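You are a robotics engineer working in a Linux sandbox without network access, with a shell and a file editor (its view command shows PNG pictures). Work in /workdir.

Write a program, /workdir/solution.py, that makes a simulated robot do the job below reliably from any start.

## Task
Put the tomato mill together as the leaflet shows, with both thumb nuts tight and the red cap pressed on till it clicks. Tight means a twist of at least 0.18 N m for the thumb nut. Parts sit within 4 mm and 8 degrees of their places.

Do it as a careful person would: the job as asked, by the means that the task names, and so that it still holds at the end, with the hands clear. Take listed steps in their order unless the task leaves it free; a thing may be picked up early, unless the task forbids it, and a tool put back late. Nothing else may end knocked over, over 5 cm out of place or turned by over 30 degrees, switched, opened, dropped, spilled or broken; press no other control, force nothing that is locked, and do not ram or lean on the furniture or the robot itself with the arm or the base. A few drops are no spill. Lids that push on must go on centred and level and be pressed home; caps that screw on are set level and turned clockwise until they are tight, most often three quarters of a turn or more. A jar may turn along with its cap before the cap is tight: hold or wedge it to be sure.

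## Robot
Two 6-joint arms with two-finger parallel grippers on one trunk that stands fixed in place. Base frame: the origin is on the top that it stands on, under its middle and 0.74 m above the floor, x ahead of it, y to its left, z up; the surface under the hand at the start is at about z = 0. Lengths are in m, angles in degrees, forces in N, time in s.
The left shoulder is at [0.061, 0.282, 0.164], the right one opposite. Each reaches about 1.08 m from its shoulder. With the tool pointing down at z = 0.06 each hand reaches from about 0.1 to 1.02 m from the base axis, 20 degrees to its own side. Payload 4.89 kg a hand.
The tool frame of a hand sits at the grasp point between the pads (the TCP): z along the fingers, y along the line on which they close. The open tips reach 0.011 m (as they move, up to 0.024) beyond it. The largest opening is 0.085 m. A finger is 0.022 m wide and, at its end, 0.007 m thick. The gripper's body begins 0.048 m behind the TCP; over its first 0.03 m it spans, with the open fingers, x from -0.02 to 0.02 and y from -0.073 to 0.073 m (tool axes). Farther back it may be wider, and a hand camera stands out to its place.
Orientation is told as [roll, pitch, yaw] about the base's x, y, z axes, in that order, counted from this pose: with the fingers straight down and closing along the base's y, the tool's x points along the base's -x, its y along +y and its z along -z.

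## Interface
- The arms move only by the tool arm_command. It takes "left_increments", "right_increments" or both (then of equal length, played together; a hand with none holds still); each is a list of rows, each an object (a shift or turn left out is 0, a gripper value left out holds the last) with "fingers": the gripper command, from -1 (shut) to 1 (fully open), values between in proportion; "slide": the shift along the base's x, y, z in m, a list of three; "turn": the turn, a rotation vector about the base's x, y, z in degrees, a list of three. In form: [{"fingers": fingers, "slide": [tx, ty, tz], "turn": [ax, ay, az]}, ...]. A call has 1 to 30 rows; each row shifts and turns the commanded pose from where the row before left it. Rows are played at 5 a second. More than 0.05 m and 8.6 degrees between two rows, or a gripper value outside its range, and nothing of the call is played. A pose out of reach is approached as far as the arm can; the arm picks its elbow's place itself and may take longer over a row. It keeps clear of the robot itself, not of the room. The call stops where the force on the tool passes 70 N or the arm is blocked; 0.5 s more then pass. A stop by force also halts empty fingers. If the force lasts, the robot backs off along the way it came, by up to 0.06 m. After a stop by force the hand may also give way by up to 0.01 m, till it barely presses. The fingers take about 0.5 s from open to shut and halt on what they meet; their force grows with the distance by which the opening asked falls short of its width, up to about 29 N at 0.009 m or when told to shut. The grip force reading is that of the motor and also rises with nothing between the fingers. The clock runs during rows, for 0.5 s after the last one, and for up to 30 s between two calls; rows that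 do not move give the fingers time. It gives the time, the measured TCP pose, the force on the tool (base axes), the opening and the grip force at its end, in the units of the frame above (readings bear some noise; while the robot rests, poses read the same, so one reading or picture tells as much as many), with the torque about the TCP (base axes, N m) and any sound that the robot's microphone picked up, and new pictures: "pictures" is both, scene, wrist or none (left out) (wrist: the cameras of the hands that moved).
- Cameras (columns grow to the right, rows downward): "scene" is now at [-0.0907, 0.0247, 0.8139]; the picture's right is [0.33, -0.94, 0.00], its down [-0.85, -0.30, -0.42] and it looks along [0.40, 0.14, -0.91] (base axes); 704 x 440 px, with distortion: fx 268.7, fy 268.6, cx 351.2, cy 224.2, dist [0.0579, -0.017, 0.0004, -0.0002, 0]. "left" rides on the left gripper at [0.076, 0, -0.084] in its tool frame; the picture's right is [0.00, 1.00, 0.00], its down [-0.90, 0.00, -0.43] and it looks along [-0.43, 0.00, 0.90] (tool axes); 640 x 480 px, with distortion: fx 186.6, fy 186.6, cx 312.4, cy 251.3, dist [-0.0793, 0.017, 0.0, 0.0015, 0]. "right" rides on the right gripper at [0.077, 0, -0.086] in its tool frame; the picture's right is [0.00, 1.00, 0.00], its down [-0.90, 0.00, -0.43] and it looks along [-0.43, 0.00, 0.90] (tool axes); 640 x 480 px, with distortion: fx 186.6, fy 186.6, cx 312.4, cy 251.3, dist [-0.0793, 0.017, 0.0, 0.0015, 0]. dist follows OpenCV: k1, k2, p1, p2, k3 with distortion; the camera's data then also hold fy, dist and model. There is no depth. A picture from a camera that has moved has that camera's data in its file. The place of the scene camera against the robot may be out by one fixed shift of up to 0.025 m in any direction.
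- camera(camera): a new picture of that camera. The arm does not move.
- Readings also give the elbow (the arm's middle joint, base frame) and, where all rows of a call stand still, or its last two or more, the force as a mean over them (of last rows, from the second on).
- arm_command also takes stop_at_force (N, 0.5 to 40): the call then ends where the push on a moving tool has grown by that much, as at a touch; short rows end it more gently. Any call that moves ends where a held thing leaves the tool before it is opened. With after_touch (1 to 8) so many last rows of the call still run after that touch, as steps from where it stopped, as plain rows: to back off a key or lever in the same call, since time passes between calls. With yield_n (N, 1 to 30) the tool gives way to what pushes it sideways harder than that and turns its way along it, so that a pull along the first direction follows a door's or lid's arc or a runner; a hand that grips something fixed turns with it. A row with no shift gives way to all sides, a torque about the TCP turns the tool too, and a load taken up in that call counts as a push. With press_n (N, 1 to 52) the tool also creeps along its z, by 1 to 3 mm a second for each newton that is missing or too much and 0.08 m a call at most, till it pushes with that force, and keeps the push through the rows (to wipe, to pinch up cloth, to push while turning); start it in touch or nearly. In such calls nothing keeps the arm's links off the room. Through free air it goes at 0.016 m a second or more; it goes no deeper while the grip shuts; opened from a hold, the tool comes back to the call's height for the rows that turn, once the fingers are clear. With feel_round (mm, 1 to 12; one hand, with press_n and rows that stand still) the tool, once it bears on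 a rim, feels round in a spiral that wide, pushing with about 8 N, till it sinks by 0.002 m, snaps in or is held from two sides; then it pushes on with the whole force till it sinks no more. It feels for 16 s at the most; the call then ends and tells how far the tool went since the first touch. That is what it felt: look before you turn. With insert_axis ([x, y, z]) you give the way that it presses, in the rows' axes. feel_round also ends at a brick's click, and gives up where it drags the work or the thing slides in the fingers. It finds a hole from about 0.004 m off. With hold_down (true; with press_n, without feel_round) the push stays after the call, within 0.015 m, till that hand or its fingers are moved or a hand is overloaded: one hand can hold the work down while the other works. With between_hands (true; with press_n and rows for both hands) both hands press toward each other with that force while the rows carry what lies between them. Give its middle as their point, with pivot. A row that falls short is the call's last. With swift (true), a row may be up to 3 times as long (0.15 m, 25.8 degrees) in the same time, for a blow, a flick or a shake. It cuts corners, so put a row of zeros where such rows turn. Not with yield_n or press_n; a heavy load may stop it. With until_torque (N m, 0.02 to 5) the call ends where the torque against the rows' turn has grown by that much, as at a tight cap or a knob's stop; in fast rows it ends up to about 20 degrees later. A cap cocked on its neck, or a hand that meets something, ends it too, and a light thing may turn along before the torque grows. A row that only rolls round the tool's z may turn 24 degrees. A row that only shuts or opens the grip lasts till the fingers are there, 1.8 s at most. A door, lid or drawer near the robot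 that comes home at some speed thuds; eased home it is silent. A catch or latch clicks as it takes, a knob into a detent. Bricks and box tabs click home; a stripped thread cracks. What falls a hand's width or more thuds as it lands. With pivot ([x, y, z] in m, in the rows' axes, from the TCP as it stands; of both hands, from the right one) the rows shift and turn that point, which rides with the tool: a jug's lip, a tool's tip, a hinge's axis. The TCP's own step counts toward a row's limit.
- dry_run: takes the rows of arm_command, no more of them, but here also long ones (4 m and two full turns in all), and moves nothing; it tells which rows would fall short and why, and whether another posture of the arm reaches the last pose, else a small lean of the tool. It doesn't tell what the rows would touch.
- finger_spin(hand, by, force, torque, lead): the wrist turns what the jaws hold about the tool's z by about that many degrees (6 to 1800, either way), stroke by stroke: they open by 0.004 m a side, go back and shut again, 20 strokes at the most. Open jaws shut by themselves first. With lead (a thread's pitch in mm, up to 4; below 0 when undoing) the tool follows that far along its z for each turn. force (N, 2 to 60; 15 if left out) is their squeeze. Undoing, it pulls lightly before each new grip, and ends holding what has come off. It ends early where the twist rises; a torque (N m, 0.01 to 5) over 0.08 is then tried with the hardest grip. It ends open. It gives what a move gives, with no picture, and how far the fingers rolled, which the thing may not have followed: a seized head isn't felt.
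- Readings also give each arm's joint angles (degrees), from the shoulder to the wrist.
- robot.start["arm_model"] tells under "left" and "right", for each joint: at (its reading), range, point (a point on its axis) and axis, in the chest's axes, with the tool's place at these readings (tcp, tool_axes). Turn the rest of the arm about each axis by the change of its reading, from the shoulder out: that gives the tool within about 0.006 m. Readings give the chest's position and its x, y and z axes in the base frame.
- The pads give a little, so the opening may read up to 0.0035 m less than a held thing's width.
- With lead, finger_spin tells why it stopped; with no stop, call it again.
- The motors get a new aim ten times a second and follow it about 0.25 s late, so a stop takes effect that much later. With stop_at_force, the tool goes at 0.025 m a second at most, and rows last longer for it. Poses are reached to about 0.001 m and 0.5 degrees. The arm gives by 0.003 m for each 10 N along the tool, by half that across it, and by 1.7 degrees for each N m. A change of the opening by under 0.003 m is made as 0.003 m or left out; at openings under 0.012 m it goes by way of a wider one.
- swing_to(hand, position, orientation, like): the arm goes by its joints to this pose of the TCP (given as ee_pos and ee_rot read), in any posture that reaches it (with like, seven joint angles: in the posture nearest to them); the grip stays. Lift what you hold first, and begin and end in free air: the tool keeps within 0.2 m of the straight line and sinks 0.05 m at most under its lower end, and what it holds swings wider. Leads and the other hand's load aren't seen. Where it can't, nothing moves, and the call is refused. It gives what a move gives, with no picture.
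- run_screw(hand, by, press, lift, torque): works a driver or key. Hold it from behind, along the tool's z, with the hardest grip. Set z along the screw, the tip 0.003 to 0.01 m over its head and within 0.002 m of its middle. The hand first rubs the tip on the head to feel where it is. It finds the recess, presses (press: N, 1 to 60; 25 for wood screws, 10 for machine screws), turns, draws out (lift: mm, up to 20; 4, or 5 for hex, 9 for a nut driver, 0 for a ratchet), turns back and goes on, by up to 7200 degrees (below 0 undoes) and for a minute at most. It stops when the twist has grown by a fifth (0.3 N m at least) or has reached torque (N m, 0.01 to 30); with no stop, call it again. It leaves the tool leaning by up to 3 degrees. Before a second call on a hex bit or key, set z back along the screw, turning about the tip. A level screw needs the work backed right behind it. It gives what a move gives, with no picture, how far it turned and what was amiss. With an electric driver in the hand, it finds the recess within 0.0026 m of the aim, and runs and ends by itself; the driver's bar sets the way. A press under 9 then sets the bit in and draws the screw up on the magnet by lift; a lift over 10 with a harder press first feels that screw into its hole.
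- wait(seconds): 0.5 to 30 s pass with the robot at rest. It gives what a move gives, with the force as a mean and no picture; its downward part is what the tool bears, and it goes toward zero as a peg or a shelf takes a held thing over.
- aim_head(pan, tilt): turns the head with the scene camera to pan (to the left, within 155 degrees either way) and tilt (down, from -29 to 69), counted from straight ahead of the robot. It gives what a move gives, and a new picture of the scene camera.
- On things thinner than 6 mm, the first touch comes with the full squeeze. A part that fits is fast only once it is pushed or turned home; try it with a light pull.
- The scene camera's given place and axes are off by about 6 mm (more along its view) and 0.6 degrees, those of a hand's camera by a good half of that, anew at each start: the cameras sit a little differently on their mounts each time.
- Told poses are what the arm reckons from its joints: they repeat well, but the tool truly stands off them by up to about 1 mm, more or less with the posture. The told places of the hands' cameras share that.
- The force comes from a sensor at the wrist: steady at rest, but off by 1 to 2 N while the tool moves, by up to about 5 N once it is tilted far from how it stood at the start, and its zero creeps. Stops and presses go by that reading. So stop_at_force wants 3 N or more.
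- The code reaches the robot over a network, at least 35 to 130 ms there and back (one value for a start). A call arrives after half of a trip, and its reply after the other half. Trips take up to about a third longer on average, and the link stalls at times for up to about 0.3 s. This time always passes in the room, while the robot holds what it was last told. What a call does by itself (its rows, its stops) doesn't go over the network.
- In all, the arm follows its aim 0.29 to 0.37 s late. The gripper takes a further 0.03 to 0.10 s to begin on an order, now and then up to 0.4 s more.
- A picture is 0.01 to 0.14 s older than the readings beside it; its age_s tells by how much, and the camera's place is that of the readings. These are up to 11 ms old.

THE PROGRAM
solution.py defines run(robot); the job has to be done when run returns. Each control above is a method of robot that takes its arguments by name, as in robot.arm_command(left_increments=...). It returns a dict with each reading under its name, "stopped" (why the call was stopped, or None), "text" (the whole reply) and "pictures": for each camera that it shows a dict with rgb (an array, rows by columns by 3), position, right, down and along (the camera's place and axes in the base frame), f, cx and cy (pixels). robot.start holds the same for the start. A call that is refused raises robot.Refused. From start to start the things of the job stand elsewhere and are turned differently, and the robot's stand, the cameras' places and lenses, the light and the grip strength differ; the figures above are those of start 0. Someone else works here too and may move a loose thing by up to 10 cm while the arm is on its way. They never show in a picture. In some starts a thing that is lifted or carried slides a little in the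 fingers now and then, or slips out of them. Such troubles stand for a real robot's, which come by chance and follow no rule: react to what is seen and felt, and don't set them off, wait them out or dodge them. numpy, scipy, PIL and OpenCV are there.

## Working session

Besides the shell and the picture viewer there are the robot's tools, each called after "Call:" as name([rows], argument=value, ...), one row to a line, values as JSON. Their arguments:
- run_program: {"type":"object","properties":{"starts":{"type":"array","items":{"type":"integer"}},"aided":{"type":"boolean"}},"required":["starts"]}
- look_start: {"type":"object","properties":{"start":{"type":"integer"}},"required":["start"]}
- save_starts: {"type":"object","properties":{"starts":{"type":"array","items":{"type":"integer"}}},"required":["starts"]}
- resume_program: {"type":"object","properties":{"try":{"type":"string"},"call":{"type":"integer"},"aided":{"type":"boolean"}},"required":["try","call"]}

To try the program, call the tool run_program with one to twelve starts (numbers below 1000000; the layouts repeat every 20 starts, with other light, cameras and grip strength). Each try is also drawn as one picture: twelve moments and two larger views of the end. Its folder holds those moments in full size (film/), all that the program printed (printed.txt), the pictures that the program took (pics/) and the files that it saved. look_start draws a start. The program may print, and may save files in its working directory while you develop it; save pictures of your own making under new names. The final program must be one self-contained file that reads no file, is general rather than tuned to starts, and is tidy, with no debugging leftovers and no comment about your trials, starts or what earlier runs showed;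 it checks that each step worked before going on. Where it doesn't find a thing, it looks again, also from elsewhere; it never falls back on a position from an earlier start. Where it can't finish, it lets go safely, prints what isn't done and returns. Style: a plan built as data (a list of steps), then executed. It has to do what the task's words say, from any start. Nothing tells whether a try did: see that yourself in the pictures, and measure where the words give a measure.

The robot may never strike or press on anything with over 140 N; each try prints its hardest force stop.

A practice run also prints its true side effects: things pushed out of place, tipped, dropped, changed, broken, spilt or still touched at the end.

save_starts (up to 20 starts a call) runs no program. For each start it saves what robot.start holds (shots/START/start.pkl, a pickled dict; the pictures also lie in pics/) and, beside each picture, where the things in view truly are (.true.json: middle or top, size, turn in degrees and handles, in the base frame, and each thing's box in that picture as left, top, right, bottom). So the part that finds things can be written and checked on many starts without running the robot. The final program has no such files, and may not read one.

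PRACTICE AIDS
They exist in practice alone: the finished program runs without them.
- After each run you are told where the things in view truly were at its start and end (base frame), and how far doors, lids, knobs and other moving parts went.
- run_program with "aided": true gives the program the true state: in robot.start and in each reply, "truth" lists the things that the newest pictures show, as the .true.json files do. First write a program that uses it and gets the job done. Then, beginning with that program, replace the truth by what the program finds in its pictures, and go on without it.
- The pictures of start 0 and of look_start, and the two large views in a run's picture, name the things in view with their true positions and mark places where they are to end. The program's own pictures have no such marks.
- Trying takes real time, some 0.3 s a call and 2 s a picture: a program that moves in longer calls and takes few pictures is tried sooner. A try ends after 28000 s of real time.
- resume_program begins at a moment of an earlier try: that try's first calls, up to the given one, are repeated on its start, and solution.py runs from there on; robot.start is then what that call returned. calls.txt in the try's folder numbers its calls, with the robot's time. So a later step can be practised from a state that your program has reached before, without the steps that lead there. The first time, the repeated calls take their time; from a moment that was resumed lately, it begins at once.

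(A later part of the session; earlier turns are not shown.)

View /workdir/v/m0.png

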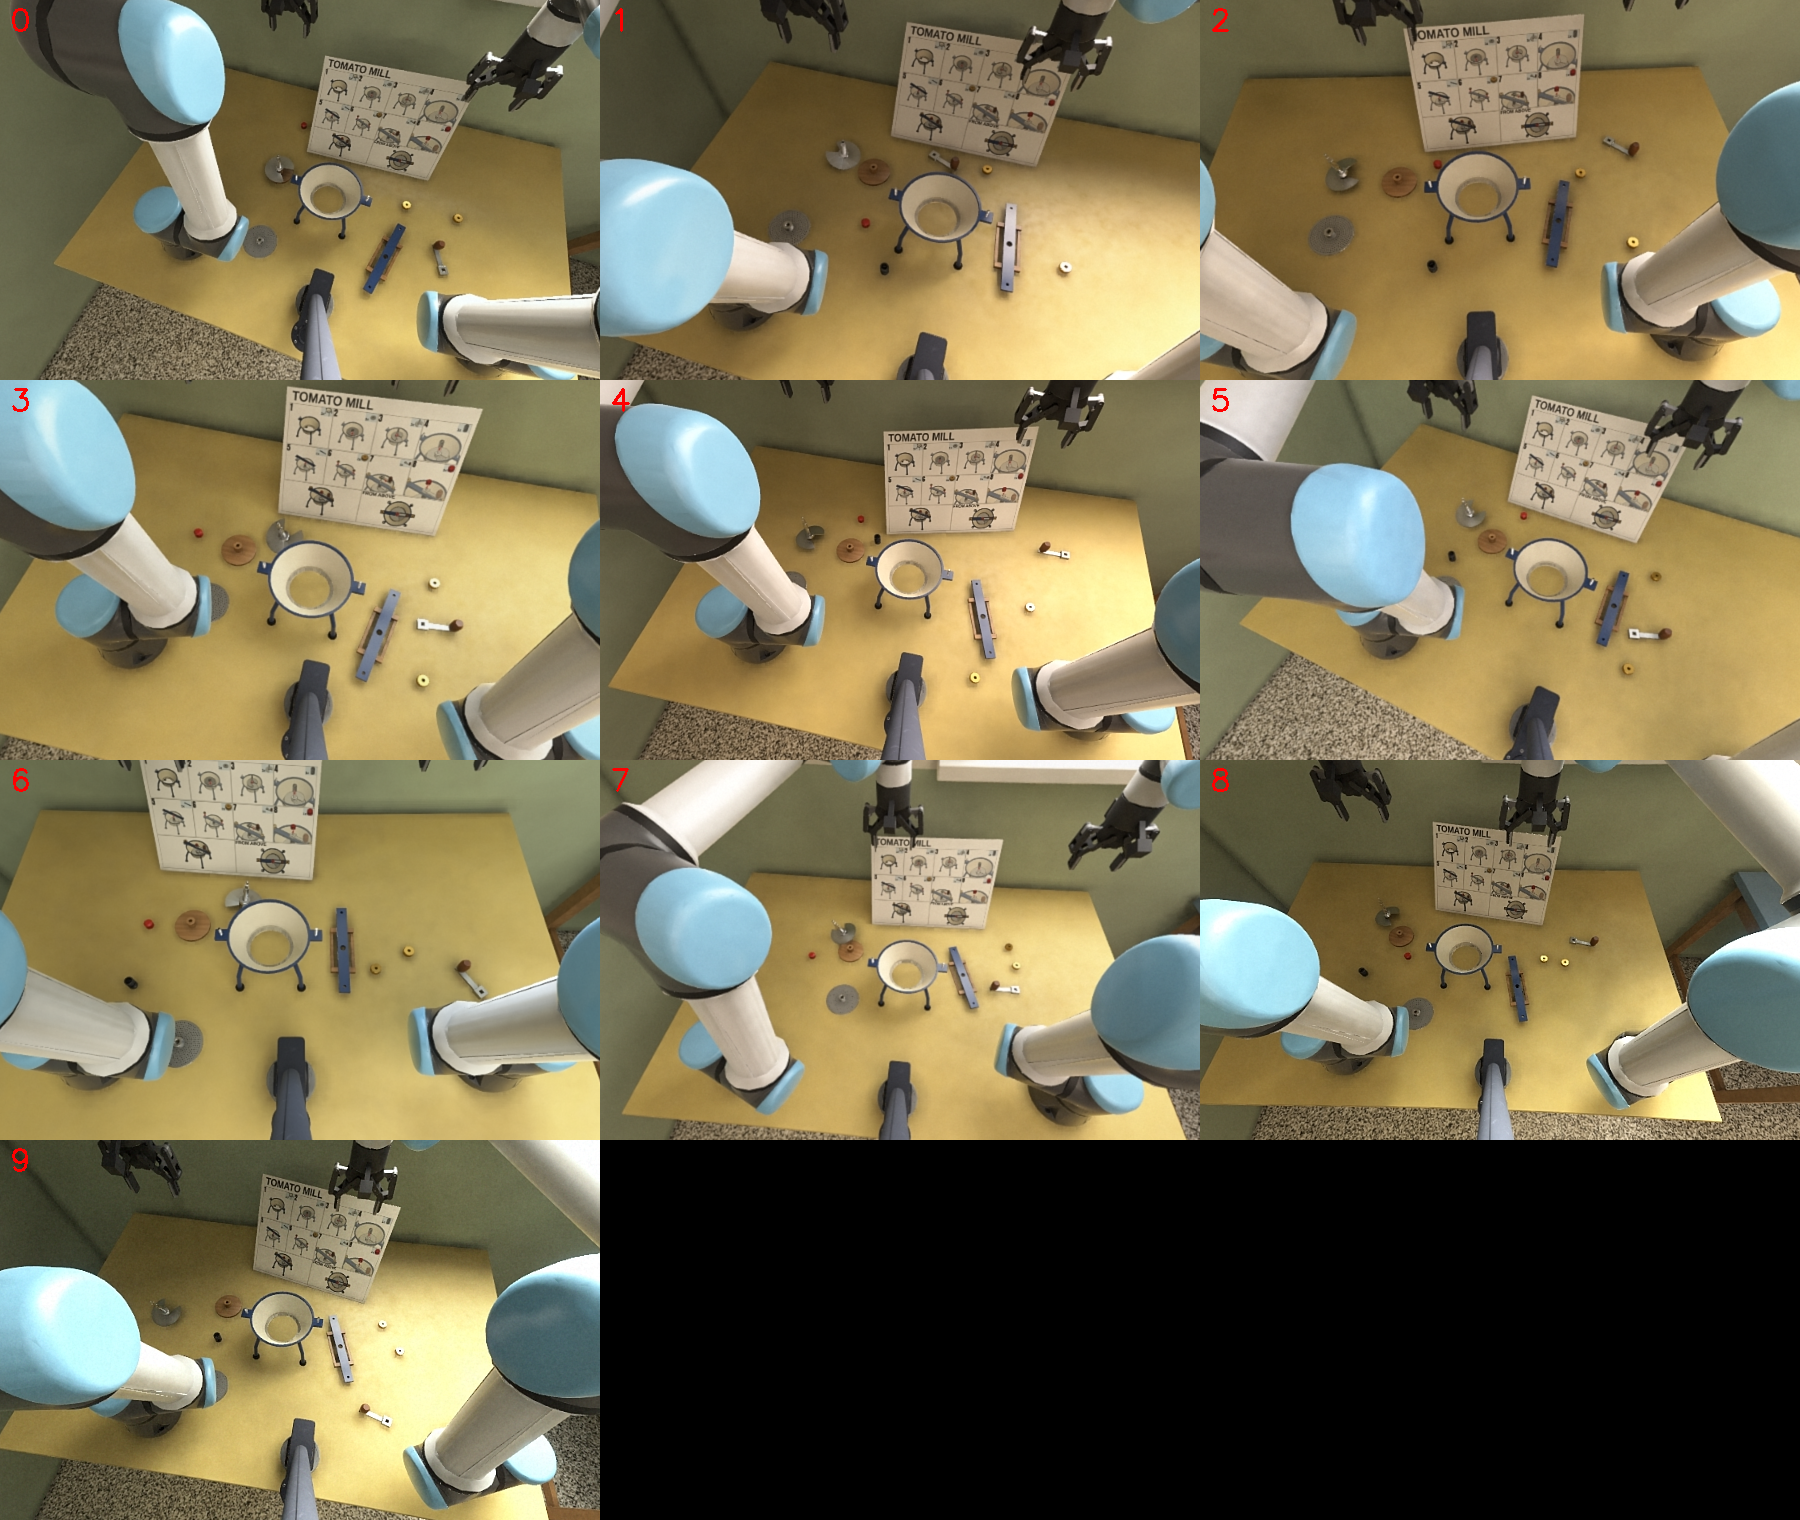

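View /workdir/v/m10.png

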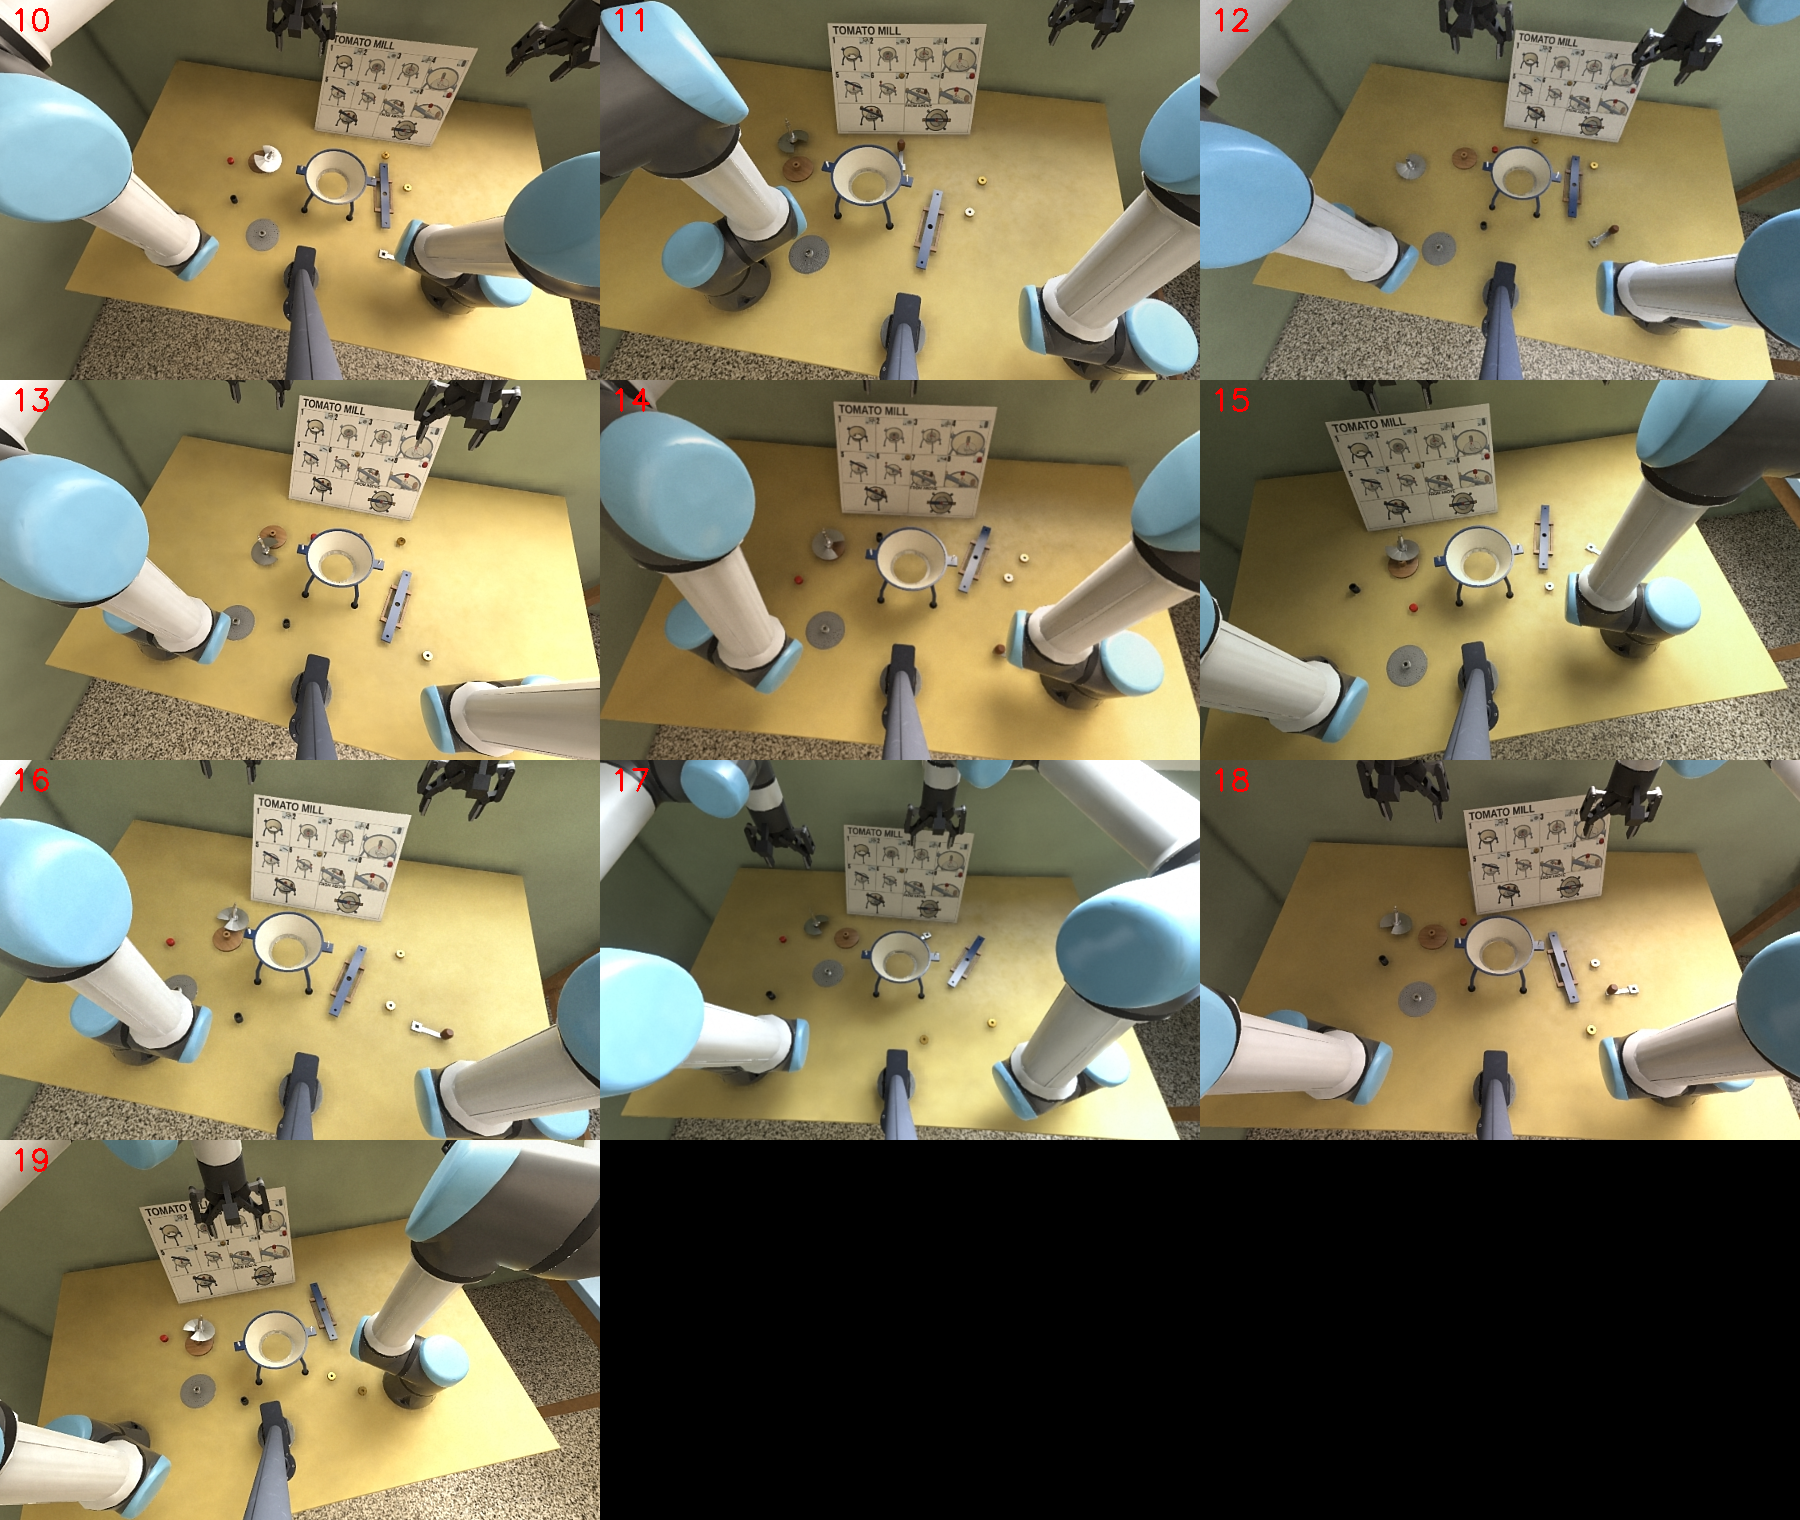

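```bash
cd /workdir; mkdir -p dev; cat > dev/base.py <<'EOF'
import numpy as np, cv2, os, sys, pickle, json, time
from scipy.spatial.transform import Rotation as Rot
R0=np.diag([-1.,1,-1])
def rpy(r,p,y): return Rot.from_euler('xyz',[r,p,y],degrees=True).as_matrix()@R0
class X:
    def __init__(s,robot):
        s.r=robot; s.last=robot.start; s.n=0; s.log=[]
    def pos(s,h): return np.array(s.last[h+'_ee_pos'])
    def R(s,h): return rpy(*s.last[h+'_ee_rot'])
    def cmd(s,h,rows,show=False,**k):
        r=s.r.arm_command(**{h+'_increments':rows},**k); s.last=r
        if r['stopped'] or show: print('CMD',h,k,'->',s.brief(h))
        return r
    def brief(s,h):
        r=s.last
        ex=[l for l in r['text'].split('\n') if not l.startswith(('left_','right_','chest','head','clock'))]
        return 't%.1f'%r['clock'],r[h+'_ee_pos'],r[h+'_ee_rot'],'F',r[h+'_wrist_force'],'M',r[h+'_moment'],'o',r[h+'_opening'],r[h+'_finger_force'],r['stopped'],ex
    def go(s,h,p=None,R=None,g=None,step=0.04,ang=8,**k):
        p0=s.pos(h);Ra=s.R(h)
        d=np.zeros(3) if p is None else np.array(p)-p0
        w=np.zeros(3) if R is None else Rot.from_matrix(R@Ra.T).as_rotvec(degrees=True)
        n=max(1,int(np.ceil(max(np.linalg.norm(d)/step,np.linalg.norm(w)/ang))))
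        row={'slide':(d/n).tolist(),'turn':(w/n).tolist()}
        if g is not None: row['fingers']=g
        while n>0:
            r=s.cmd(h,[row]*min(n,30),**k); n-=30
            if r['stopped']: break
        return r
    def snap(s,c,tag=''):
        r=s.r.camera(camera=c); p=r['pictures'][c]
        d=dict(pic=p,tag=tag,cam=c,read={k:v for k,v in s.last.items() if k!='pictures'},truth=r.get('truth'))
        pickle.dump(d,open('s%03d_%s.pkl'%(s.n,tag),'wb')); s.n+=1
        return p
EOF
cat dev/base.py > solution.py; cat >> solution.py <<'EOF'
def run(robot):
    print(os.getcwd(), os.path.exists('/workdir/dev/base.py'), dir(robot))
    x=X(robot)
    T={t['name']:t for t in robot.start['truth']}
    print(robot.start['truth'])
    L=np.array(T['leaflet']['centre'])
    x.go('left',[0.45,0.5,0.36],show=True)
    print(x.last['text'])
    for z in (0.235,):
      for y in (-0.13,0,0.13):
        x.go('right',[L[0]-0.10,L[1]+y,z+0.06],rpy(0,-40,0),show=True)
        x.go('right',[L[0]-0.08,L[1]+y,z],rpy(0,-40,0),show=True)
        x.snap('right','leaf')
        x.go('right',[L[0]-0.11,L[1]+y,0.13],rpy(0,-30,0),show=True)
        x.snap('right','leaf')
        x.go('right',[L[0]-0.10,L[1]+y,z+0.06],rpy(0,-40,0),show=True)
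    print(x.last['text'])
EOF
```

```text
(no output)
```

Call:
run_program(starts=[12], aided=true)

```text
start 12: the program ran to its end; ended at 20 s after 19 calls; force stops 0; side effects: none; picture: runs/003_start12/film.png
truly, at the start (base frame, m): sieve plate middle [0.101, 0.208, 0.01], turned -70.0 degrees; mill paddle middle [0.357, 0.372, 0.044], turned 91.0 degrees; coil spring middle [0.193, 0.087, 0.016], turned 75.0 degrees; mill bridge middle [0.391, -0.182, 0.016], turned 0.0 degrees; mill crank middle [0.229, -0.281, 0.023], turned -48.0 degrees; thumb nut middle [0.483, -0.245, 0.008], turned -107.0 degrees; thumb nut middle [0.555, -0.033, 0.008], turned 49.0 degrees; crank cap middle [0.489, 0.104, 0.009], turned 72.0 degrees; leaflet middle [0.698, -0.118, 0.133], turned -90.0 degrees; mill bowl middle [0.34, 0.0, 0.077], turned -90.0 degrees; bridge holder middle [0.391, -0.182, 0.006], turned -90.0 degrees; paddle holder middle [0.435, 0.205, 0.014], turned -90.0 degrees
truly, at the end (base frame, m): sieve plate middle [0.101, 0.208, 0.01], turned -70.0 degrees; mill paddle middle [0.357, 0.372, 0.044], turned 91.0 degrees; coil spring middle [0.193, 0.087, 0.016], turned 75.0 degrees; mill bridge middle [0.391, -0.182, 0.016], turned 0.0 degrees; mill crank middle [0.229, -0.281, 0.023], turned -48.0 degrees; thumb nut middle [0.483, -0.245, 0.008], turned -107.0 degrees; thumb nut middle [0.555, -0.033, 0.008], turned 49.0 degrees; crank cap middle [0.489, 0.104, 0.009], turned 72.0 degrees; leaflet middle [0.698, -0.118, 0.133], turned -90.0 degrees; mill bowl middle [0.34, 0.0, 0.077], turned -90.0 degrees; paddle holder middle [0.435, 0.205, 0.014], turned -90.0 degrees; bridge holder middle [0.391, -0.182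, 0.006], turned -90.0 degrees
 {} -> ('t10.3', [0.5978, -0.1183, 0.2952], [-0.3, -40.0, 0.1], 'F', [2.5, 1.4, -0.9], 'M', [-0.11, 0.25, -0.11], 'o', 0.0853, 0.0, None, ["right joints allow a turn about the tool's z of: [150.0, -190.0]"])
CMD right {} -> ('t11.4', [0.6181, -0.118, 0.2352], [-0.1, -40.0, 0.0], 'F', [2.2, 1.6, -0.7], 'M', [-0.13, 0.25, -0.12], 'o', 0.0853, 0.1, None, ["right joints allow a turn about the tool's z of: [150.0, -190.0]"])
CMD right {} -> ('t12.8', [0.5886, -0.1179, 0.1301], [0.1, -30.2, -0.1], 'F', [2.3, 1.0, -0.5], 'M', [-0.07, 0.28, -0.04], 'o', 0.0853, 0.0, None, ["right joints allow a turn about the tool's z of: [150.0, -190.0]"])
CMD right {} -> ('t14.6', [0.5975, -0.1181, 0.2952], [0.1, -39.7, 0.0], 'F', [2.3, 1.3, -1.2], 'M', [-0.09, 0.22, -0.1], 'o', 0.0853, 0.1, None, ["right joints allow a turn about the tool's z of: [150.0, -190.0]"])
CMD right {} -> ('t16.1', [0.598, 0.0124, 0.2938], [0.0, -40.1, -0.2], 'F', [2.6, 1.4, -0.5], 'M', [-0.11, 0.3, -0.11], 'o', 0.0853, 0.1, None, ["right joints allow a turn about the tool's z of: [140.0, -200.0]"])
CMD right {} -> ('t17.2', [0.6188, 0.0117, 0.2356], [0.2, -40.2, -0.2], 'F', [2.7, 1.5, -0.8], 'M', [-0.11, 0.28, -0.09], 'o', 0.0853, 0.2, None, ["right joints allow a turn about the tool's z of: [140.0, -200.0]"])
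CMD right {} -> ('t18.6', [0.5876, 0.0122, 0.1298], [-0.1, -30.0, 0.3], 'F', [2.6, 1.6, -0.6], 'M', [-0.15, 0.32, -0.08], 'o', 0.0853, 0.1, None, ["right joints allow a turn about the tool's z of: [140.0, -200.0]"])
CMD right {} -> ('t20.4', [0.5978, 0.0119, 0.295], [-0.1, -39.8, 0.0], 'F', [3.0, 1.8, -1.4], 'M', [-0.14, 0.27, -0.16], 'o', 0.0853, 0.0, None, ["right joints allow a turn about the tool's z of: [140.0, -200.0]"])
clock: 20.4
left_ee_pos: [0.4496, 0.5003, 0.3601]
left_ee_rot: [0.0, 0.0, -0.1]
left_wrist_force: [0.0, -0.1, 0.0]
left_moment: [0.03, -0.01, -0.01]
left_opening: 0.0853
left_finger_force: 0.1
left_joint angles: [-31.3, -15.9, 0.0, 101.6, 85.7, 90.0, -31.4]
left_elbow: [-0.0359, 0.3531, 0.573]
right_ee_pos: [0.5978, 0.0119, 0.295]
right_ee_rot: [-0.1, -39.8, 0.0]
right_wrist_force: [3.0, 1.8, -1.4]
right_moment: [-0.14, 0.27, -0.16]
right_opening: 0.0853
right_finger_force: 0.0
right_joint angles: [35.1, 15.8, 0.0, 96.4, 146.5, 111.6, 28.4]
right_elbow: [0.1509, -0.348, 0.5728]
right joints allow a turn about the tool's z of: [140.0, -200.0]
chest position: [0.0001, 0.0001, 0.164]
chest axes: [[1.0, 0.0, 0.0], [0.0, 1.0, 0.0], [0.0, 0.0, 1.0]]
head pan, tilt: [10.8, 65.3]
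```

```bash
cd /workdir; ls runs/003_start12 runs/003_start12/*/; head -c 1500 runs/003_start12/printed.txt; echo; cat runs/003_start12/calls.txt | head -8 | cut -c1-300
```

```text
runs/003_start12:
calls.txt
film
film.png
pics
printed.txt
s000_leaf.pkl
s001_leaf.pkl
s002_leaf.pkl
s003_leaf.pkl
s004_leaf.pkl
s005_leaf.pkl
solution.py

runs/003_start12/film/:
00_0s.png
01_0s.png
02_5s.png
03_5s.png
04_5s.png
05_11s.png
06_11s.png
07_17s.png
08_17s.png
09_17s.png
10_20s.png
11_20s.png

runs/003_start12/pics/:
000_left.json
000_left.png
000_right.json
000_right.png
000_scene.json
000_scene.png
005_right.json
005_right.png
007_right.json
007_right.png
012_right.json
012_right.png
014_right.json
014_right.png
019_right.json
019_right.png
021_right.json
021_right.png
/workdir/runs/003_start12 True ['Refused', '__class__', '__delattr__', '__dict__', '__dir__', '__doc__', '__eq__', '__firstlineno__', '__format__', '__ge__', '__getattr__', '__getattribute__', '__getstate__', '__gt__', '__hash__', '__init__', '__init_subclass__', '__le__', '__lt__', '__module__', '__ne__', '__new__', '__reduce__', '__reduce_ex__', '__repr__', '__setattr__', '__sizeof__', '__static_attributes__', '__str__', '__subclasshook__', '__weakref__', '_answer', '_n', 'start']
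[{'name': 'sieve plate', 'centre': [0.101, 0.208, 0.01], 'size': [0.106, 0.106, 0.019], 'yaw': -70.0, 'tilt': 0, 'foot_top_z': [0.0, 0.019]}, {'name': 'mill paddle', 'centre': [0.357, 0.372, 0.044], 'size': [0.098, 0.098, 0.09], 'yaw': 91.0, 'tilt': 14, 'foot_top_z': [-0.015, 0.104]}, {'name': 'coil spring', 'centre': [0.193, 0.087, 0.016], 'size': [0.021, 0.021, 0.032], 'yaw': 75.0, 'tilt': 0, 'foot_top_z': [0.0, 0.032]}, {'name': 'mill bridge', 'centre': [0.391, -0.182, 0.016], 'size': [0.232, 0.026, 0.008], 'yaw': 0.0, 'tilt': 0, 'foot_top_z': [0.012, 0.02]}, {'name': 'mill crank', 'centre': [0.229, -0.281, 0.023], 'size': [0.092, 0.025, 0.046], 'yaw': -48.0, 'tilt': 0, 'foot_top_z': [0.0, 0.046]}, {'name': 'thumb nut', 'centre': [0.483, -0.245, 0.008], 'size': [0.025, 0.025, 0.016], 'yaw': -107.0, 'tilt': 0, 'foot_top_z': [0.0, 0.016]}, {'name': 'thumb nut', 'centre': [0.555, -0.033, 0.008], 'size': [0.025, 0.025, 0.016], 'yaw': 49.0, 'tilt': 0, 'foot_top_z': [0.0, 0.016]}, {'name': 'crank cap
1 2.7 s arm_command
2 4.4 s arm_command
3 5.4 s arm_command
4 5.5 s camera
5 6.8 s arm_command
6 7.0 s camera
7 8.8 s arm_command
8 10.3 s arm_command
```

```bash
cd /workdir; cat > dev/vz.py <<'EOF'
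import numpy as np, cv2, pickle, glob, json
def load(f): return pickle.load(open(f,'rb'))
def KD(p): return np.array([[p['f'],0,p['cx']],[0,p.get('fy',p['f']),p['cy']],[0,0,1.]]),np.array(p['dist'],float)
def Rc(p): return np.array([p['right'],p['down'],p['along']],float)
def proj(p,P):
    P=np.asarray(P,float); c=(P-np.array(p['position']))@Rc(p).T
    z=np.maximum(c[...,2],1e-4)
    x=c[...,0]/z;y=c[...,1]/z;r2=x*x+y*y
    k1,k2,p1,p2,k3=p['dist']; k=1+k1*r2+k2*r2*r2+k3*r2**3
    xd=x*k+2*p1*x*y+p2*(r2+2*x*x); yd=y*k+p1*(r2+2*y*y)+2*p2*x*y
    return np.stack([xd*p['f']+p['cx'],yd*p.get('fy',p['f'])+p['cy']],-1)
def rays(p,uv):
    K,D=KD(p); n=cv2.undistortPointsIter(np.asarray(uv,float).reshape(-1,1,2),K,D,None,None,(3,50,1e-9)).reshape(-1,2)
    d=np.c_[n,np.ones(len(n))]@Rc(p); return d/np.linalg.norm(d,axis=1)[:,None]
def onz(p,uv,z):
    d=rays(p,uv);o=np.array(p['position']); return o+d*((z-o[2])/d[:,2:3])
def plane(p,o,eu,ev,W,H,res):
    u,v=np.meshgrid((np.arange(W)-W/2+.5)*res,(np.arange(H)-H/2+.5)*res)
    P=np.array(o)+u[...,None]*np.array(eu)+v[...,None]*np.array(ev)
    uv=proj(p,P).astype(np.float32)
    return cv2.remap(p['rgb'][...,::-1],uv[...,0],uv[...,1],cv2.INTER_CUBIC)
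def tile(ims,n):
    h=max(i.shape[0] for i in ims);w=max(i.shape[1] for i in ims)
    ims=[cv2.copyMakeBorder(i,0,h-i.shape[0],0,w-i.shape[1],0) for i in ims]
    ims+= [ims[0]*0]*(-len(ims)%n)
    return np.vstack([np.hstack(ims[r:r+n]) for r in range(0,len(ims),n)])
def gain(im,q=99.5):
    return np.clip(im*(250/np.percentile(im,q)),0,255).astype(np.uint8)
EOF
python3 -c "
import sys;sys.path.insert(0,'dev')
from vz import *
fs=sorted(glob.glob('runs/003_start12/s0*.pkl'))
ims=[load(f)['pic']['rgb'][::-1,::-1,::-1] for f in fs]
cv2.imwrite('v/a.png',tile([gain(i) for i in [ims[4],ims[2],ims[0],ims[5],ims[3],ims[1]]],3))
"
```

```text
(no output)
```

View /workdir/v/a.png

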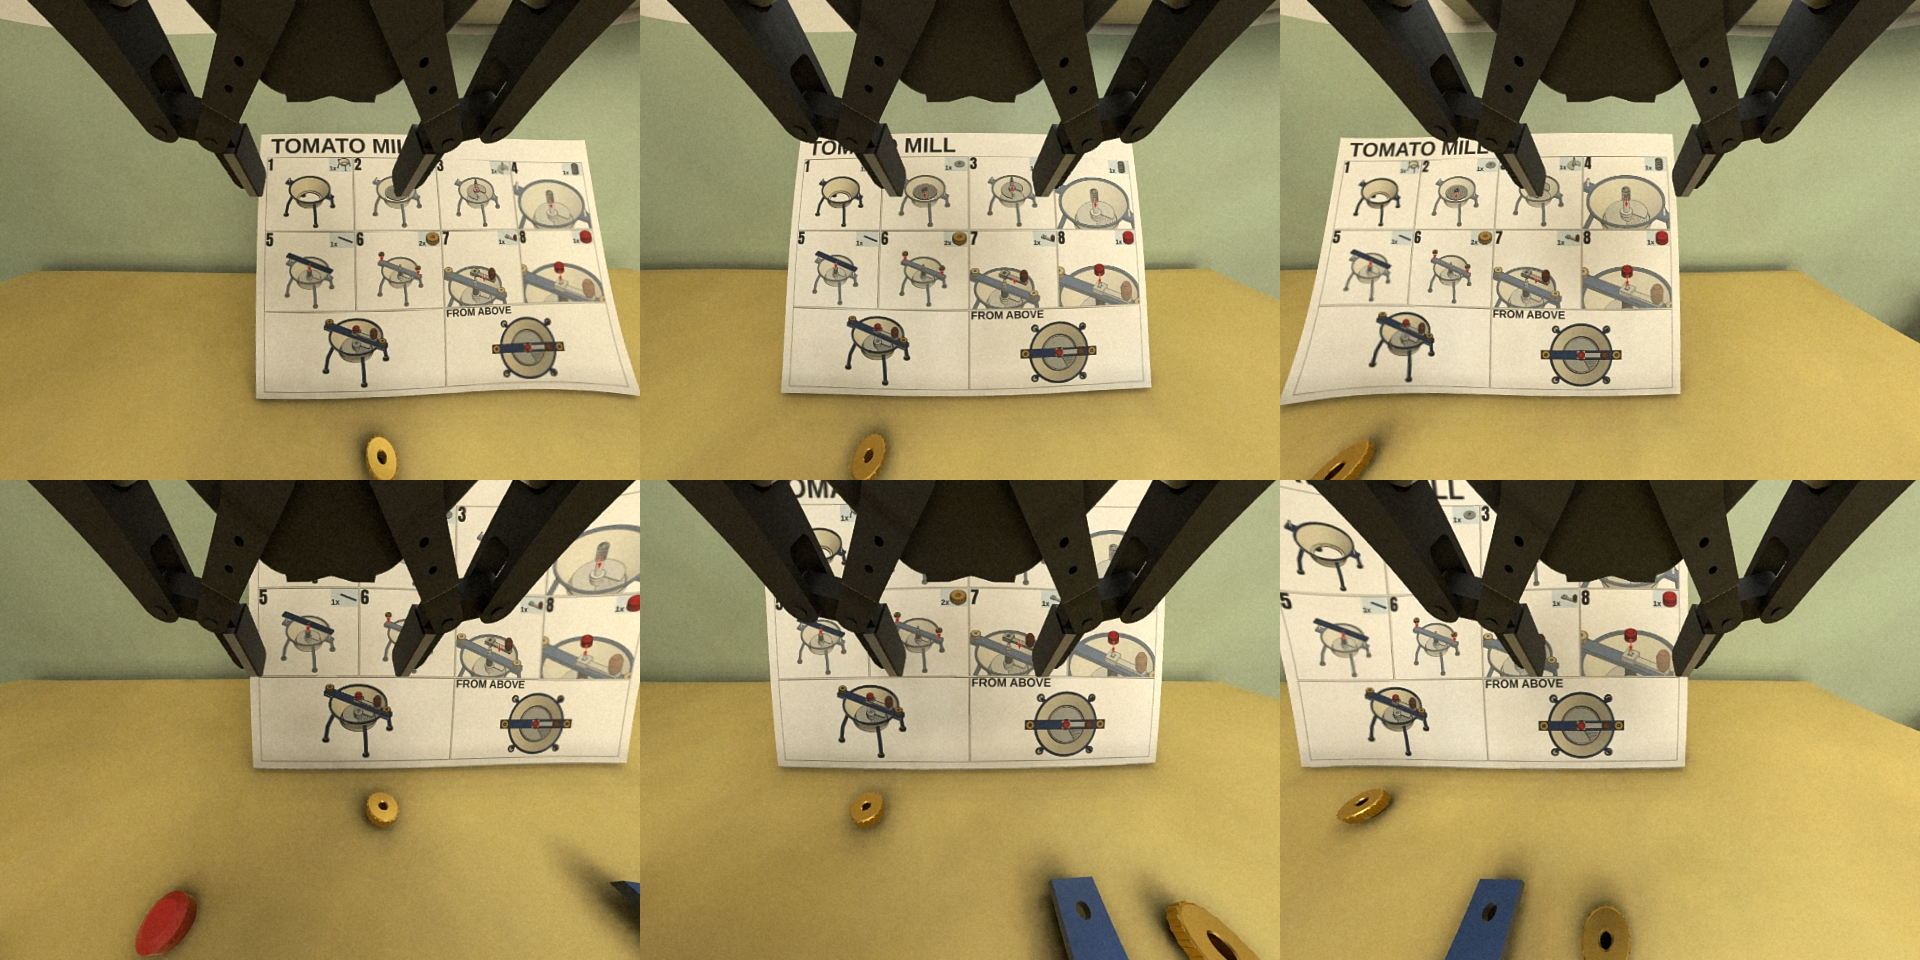

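```bash
cd /workdir; python3 -c "
import sys;sys.path.insert(0,'dev')
from vz import *
fs=sorted(glob.glob('runs/003_start12/s0*.pkl'))
ims=[gain(load(f)['pic']['rgb'][::-1,::-1,::-1]) for f in fs]
a=cv2.resize(ims[0][150:310,45:395],None,fx=4,fy=4,interpolation=cv2.INTER_CUBIC)
b=cv2.resize(ims[3][100:285,140:510],None,fx=3.8,fy=3.8,interpolation=cv2.INTER_CUBIC)
cv2.imwrite('v/a.png',tile([a,b],1))
"
```

```text
(no output)
```

View /workdir/v/a.png

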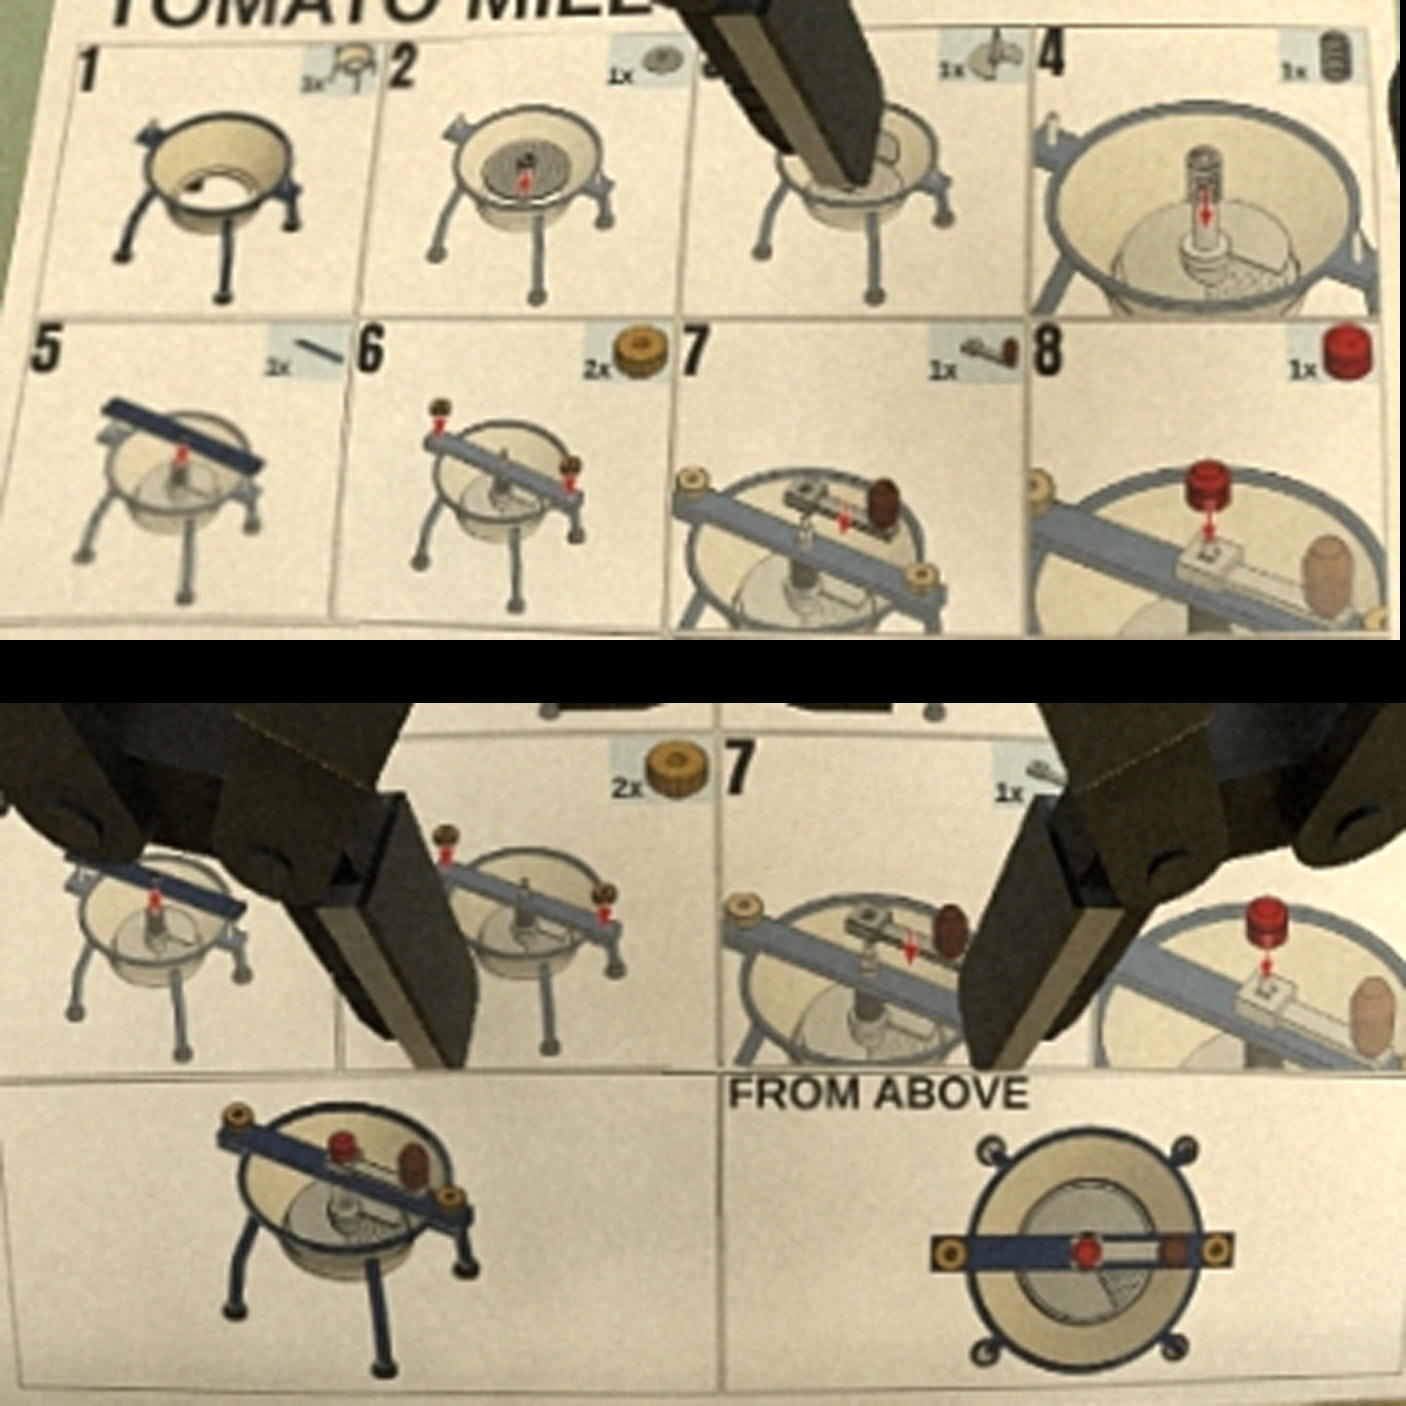

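```bash
cd /workdir; cat > solution.py <<'EOF'
import sys; sys.path.insert(0,'/workdir/dev')
from base import *
def run(robot):
    x=X(robot)
    T={}
    for t in robot.start['truth']: T.setdefault(t['name'],t)
    def view(h,name,z,yaws,pitch=0,off=0.0):
        c=np.array(T[name]['centre'])
        for yw in yaws:
            R=rpy(0,pitch,yw)
            d=np.array([np.cos(np.radians(yw)),np.sin(np.radians(yw)),0])
            p=np.array([c[0],c[1],0])+d*off
            x.go(h,[*x.pos(h)[:2],max(0.2,x.pos(h)[2])])
            x.go(h,[p[0],p[1],0.2],R)
            x.go(h,[p[0],p[1],z],R)
            x.go(h,[p[0],p[1],z],R)
            x.snap(h,name.split()[-1])
    x.go('right',[0.4,-0.45,0.36])
    view('left','mill paddle',0.12,[0,-90],0,0.02)
    view('left','mill paddle',0.06,[-90],-25,0.0)
    view('left','sieve plate',0.035,[-90,-150],0,0.01)
    view('left','coil spring',0.03,[-90],0,0.02)
    view('left','crank cap',0.03,[-90],-30,0.02)
    view('left','paddle holder',0.05,[-90],0,0.02)
    view('left','mill bowl',0.17,[0,-90],0,0.03)
    view('left','mill bowl',0.17,[-90],0,-0.085)
    x.go('left',[0.4,0.45,0.36],rpy(0,0,0))
    view('right','mill crank',0.06,[0,90],0,0.02)
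    view('right','thumb nut',0.025,[0],0,0.02)
    view('right','thumb nut',0.025,[0],-30,0.02)
    view('right','mill bridge',0.04,[0,90],0,0.02)
    x.go('right',[0.4,-0.45,0.36],rpy(0,0,0))
EOF
```

```text
(no output)
```

Call:
run_program(starts=[12], aided=true)

```text
start 12: the program ran to its end; ended at 108 s after 88 calls; force stops 0; side effects: none; picture: runs/004_start12/film.png
truly, at the start (base frame, m): sieve plate middle [0.101, 0.208, 0.01], turned -70.0 degrees; mill paddle middle [0.357, 0.372, 0.044], turned 91.0 degrees; coil spring middle [0.193, 0.087, 0.016], turned 75.0 degrees; mill bridge middle [0.391, -0.182, 0.016], turned 0.0 degrees; mill crank middle [0.229, -0.281, 0.023], turned -48.0 degrees; thumb nut middle [0.483, -0.245, 0.008], turned -107.0 degrees; thumb nut middle [0.555, -0.033, 0.008], turned 49.0 degrees; crank cap middle [0.489, 0.104, 0.009], turned 72.0 degrees; leaflet middle [0.698, -0.118, 0.133], turned -90.0 degrees; mill bowl middle [0.34, 0.0, 0.077], turned -90.0 degrees; bridge holder middle [0.391, -0.182, 0.006], turned -90.0 degrees; paddle holder middle [0.435, 0.205, 0.014], turned -90.0 degrees
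truly, at the end (base frame, m): sieve plate middle [0.101, 0.208, 0.01], turned -70.0 degrees; mill paddle middle [0.357, 0.372, 0.044], turned 91.0 degrees; coil spring middle [0.193, 0.087, 0.016], turned 75.0 degrees; mill bridge middle [0.39, -0.182, 0.016], turned 1.0 degrees; mill crank middle [0.229, -0.281, 0.023], turned -48.0 degrees; thumb nut middle [0.483, -0.245, 0.008], turned -107.0 degrees; thumb nut middle [0.555, -0.033, 0.008], turned 49.0 degrees; crank cap middle [0.489, 0.104, 0.009], turned 72.0 degrees; paddle holder middle [0.435, 0.205, 0.014], turned -90.0 degrees; bridge holder middle [0.391, -0.182, 0.006], turned -90.0 degrees
```

```bash
cd /workdir; cat runs/004_start12/printed.txt; python3 -c "
import sys;sys.path.insert(0,'dev')
from vz import *
fs=sorted(glob.glob('runs/004_start12/s0*.pkl'))
print(fs)
ims=[gain(load(f)['pic']['rgb'][::-1,::-1,::-1]) for f in fs]
c=lambda i:cv2.resize(i[130:450,170:490],None,fx=1.6,fy=1.6,interpolation=cv2.INTER_CUBIC)
cv2.imwrite('v/a.png',tile([c(i) for i in ims[:8]]+[c(ims[13])],3))
cv2.imwrite('v/b.png',tile(ims[8:11]+[c(i) for i in ims[11:13]+ims[14:15]]+ims[15:17],3))
"
```

```text
['runs/004_start12/s000_paddle.pkl', 'runs/004_start12/s001_paddle.pkl', 'runs/004_start12/s002_paddle.pkl', 'runs/004_start12/s003_plate.pkl', 'runs/004_start12/s004_plate.pkl', 'runs/004_start12/s005_spring.pkl', 'runs/004_start12/s006_cap.pkl', 'runs/004_start12/s007_holder.pkl', 'runs/004_start12/s008_bowl.pkl', 'runs/004_start12/s009_bowl.pkl', 'runs/004_start12/s010_bowl.pkl', 'runs/004_start12/s011_crank.pkl', 'runs/004_start12/s012_crank.pkl', 'runs/004_start12/s013_nut.pkl', 'runs/004_start12/s014_nut.pkl', 'runs/004_start12/s015_bridge.pkl', 'runs/004_start12/s016_bridge.pkl']
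```

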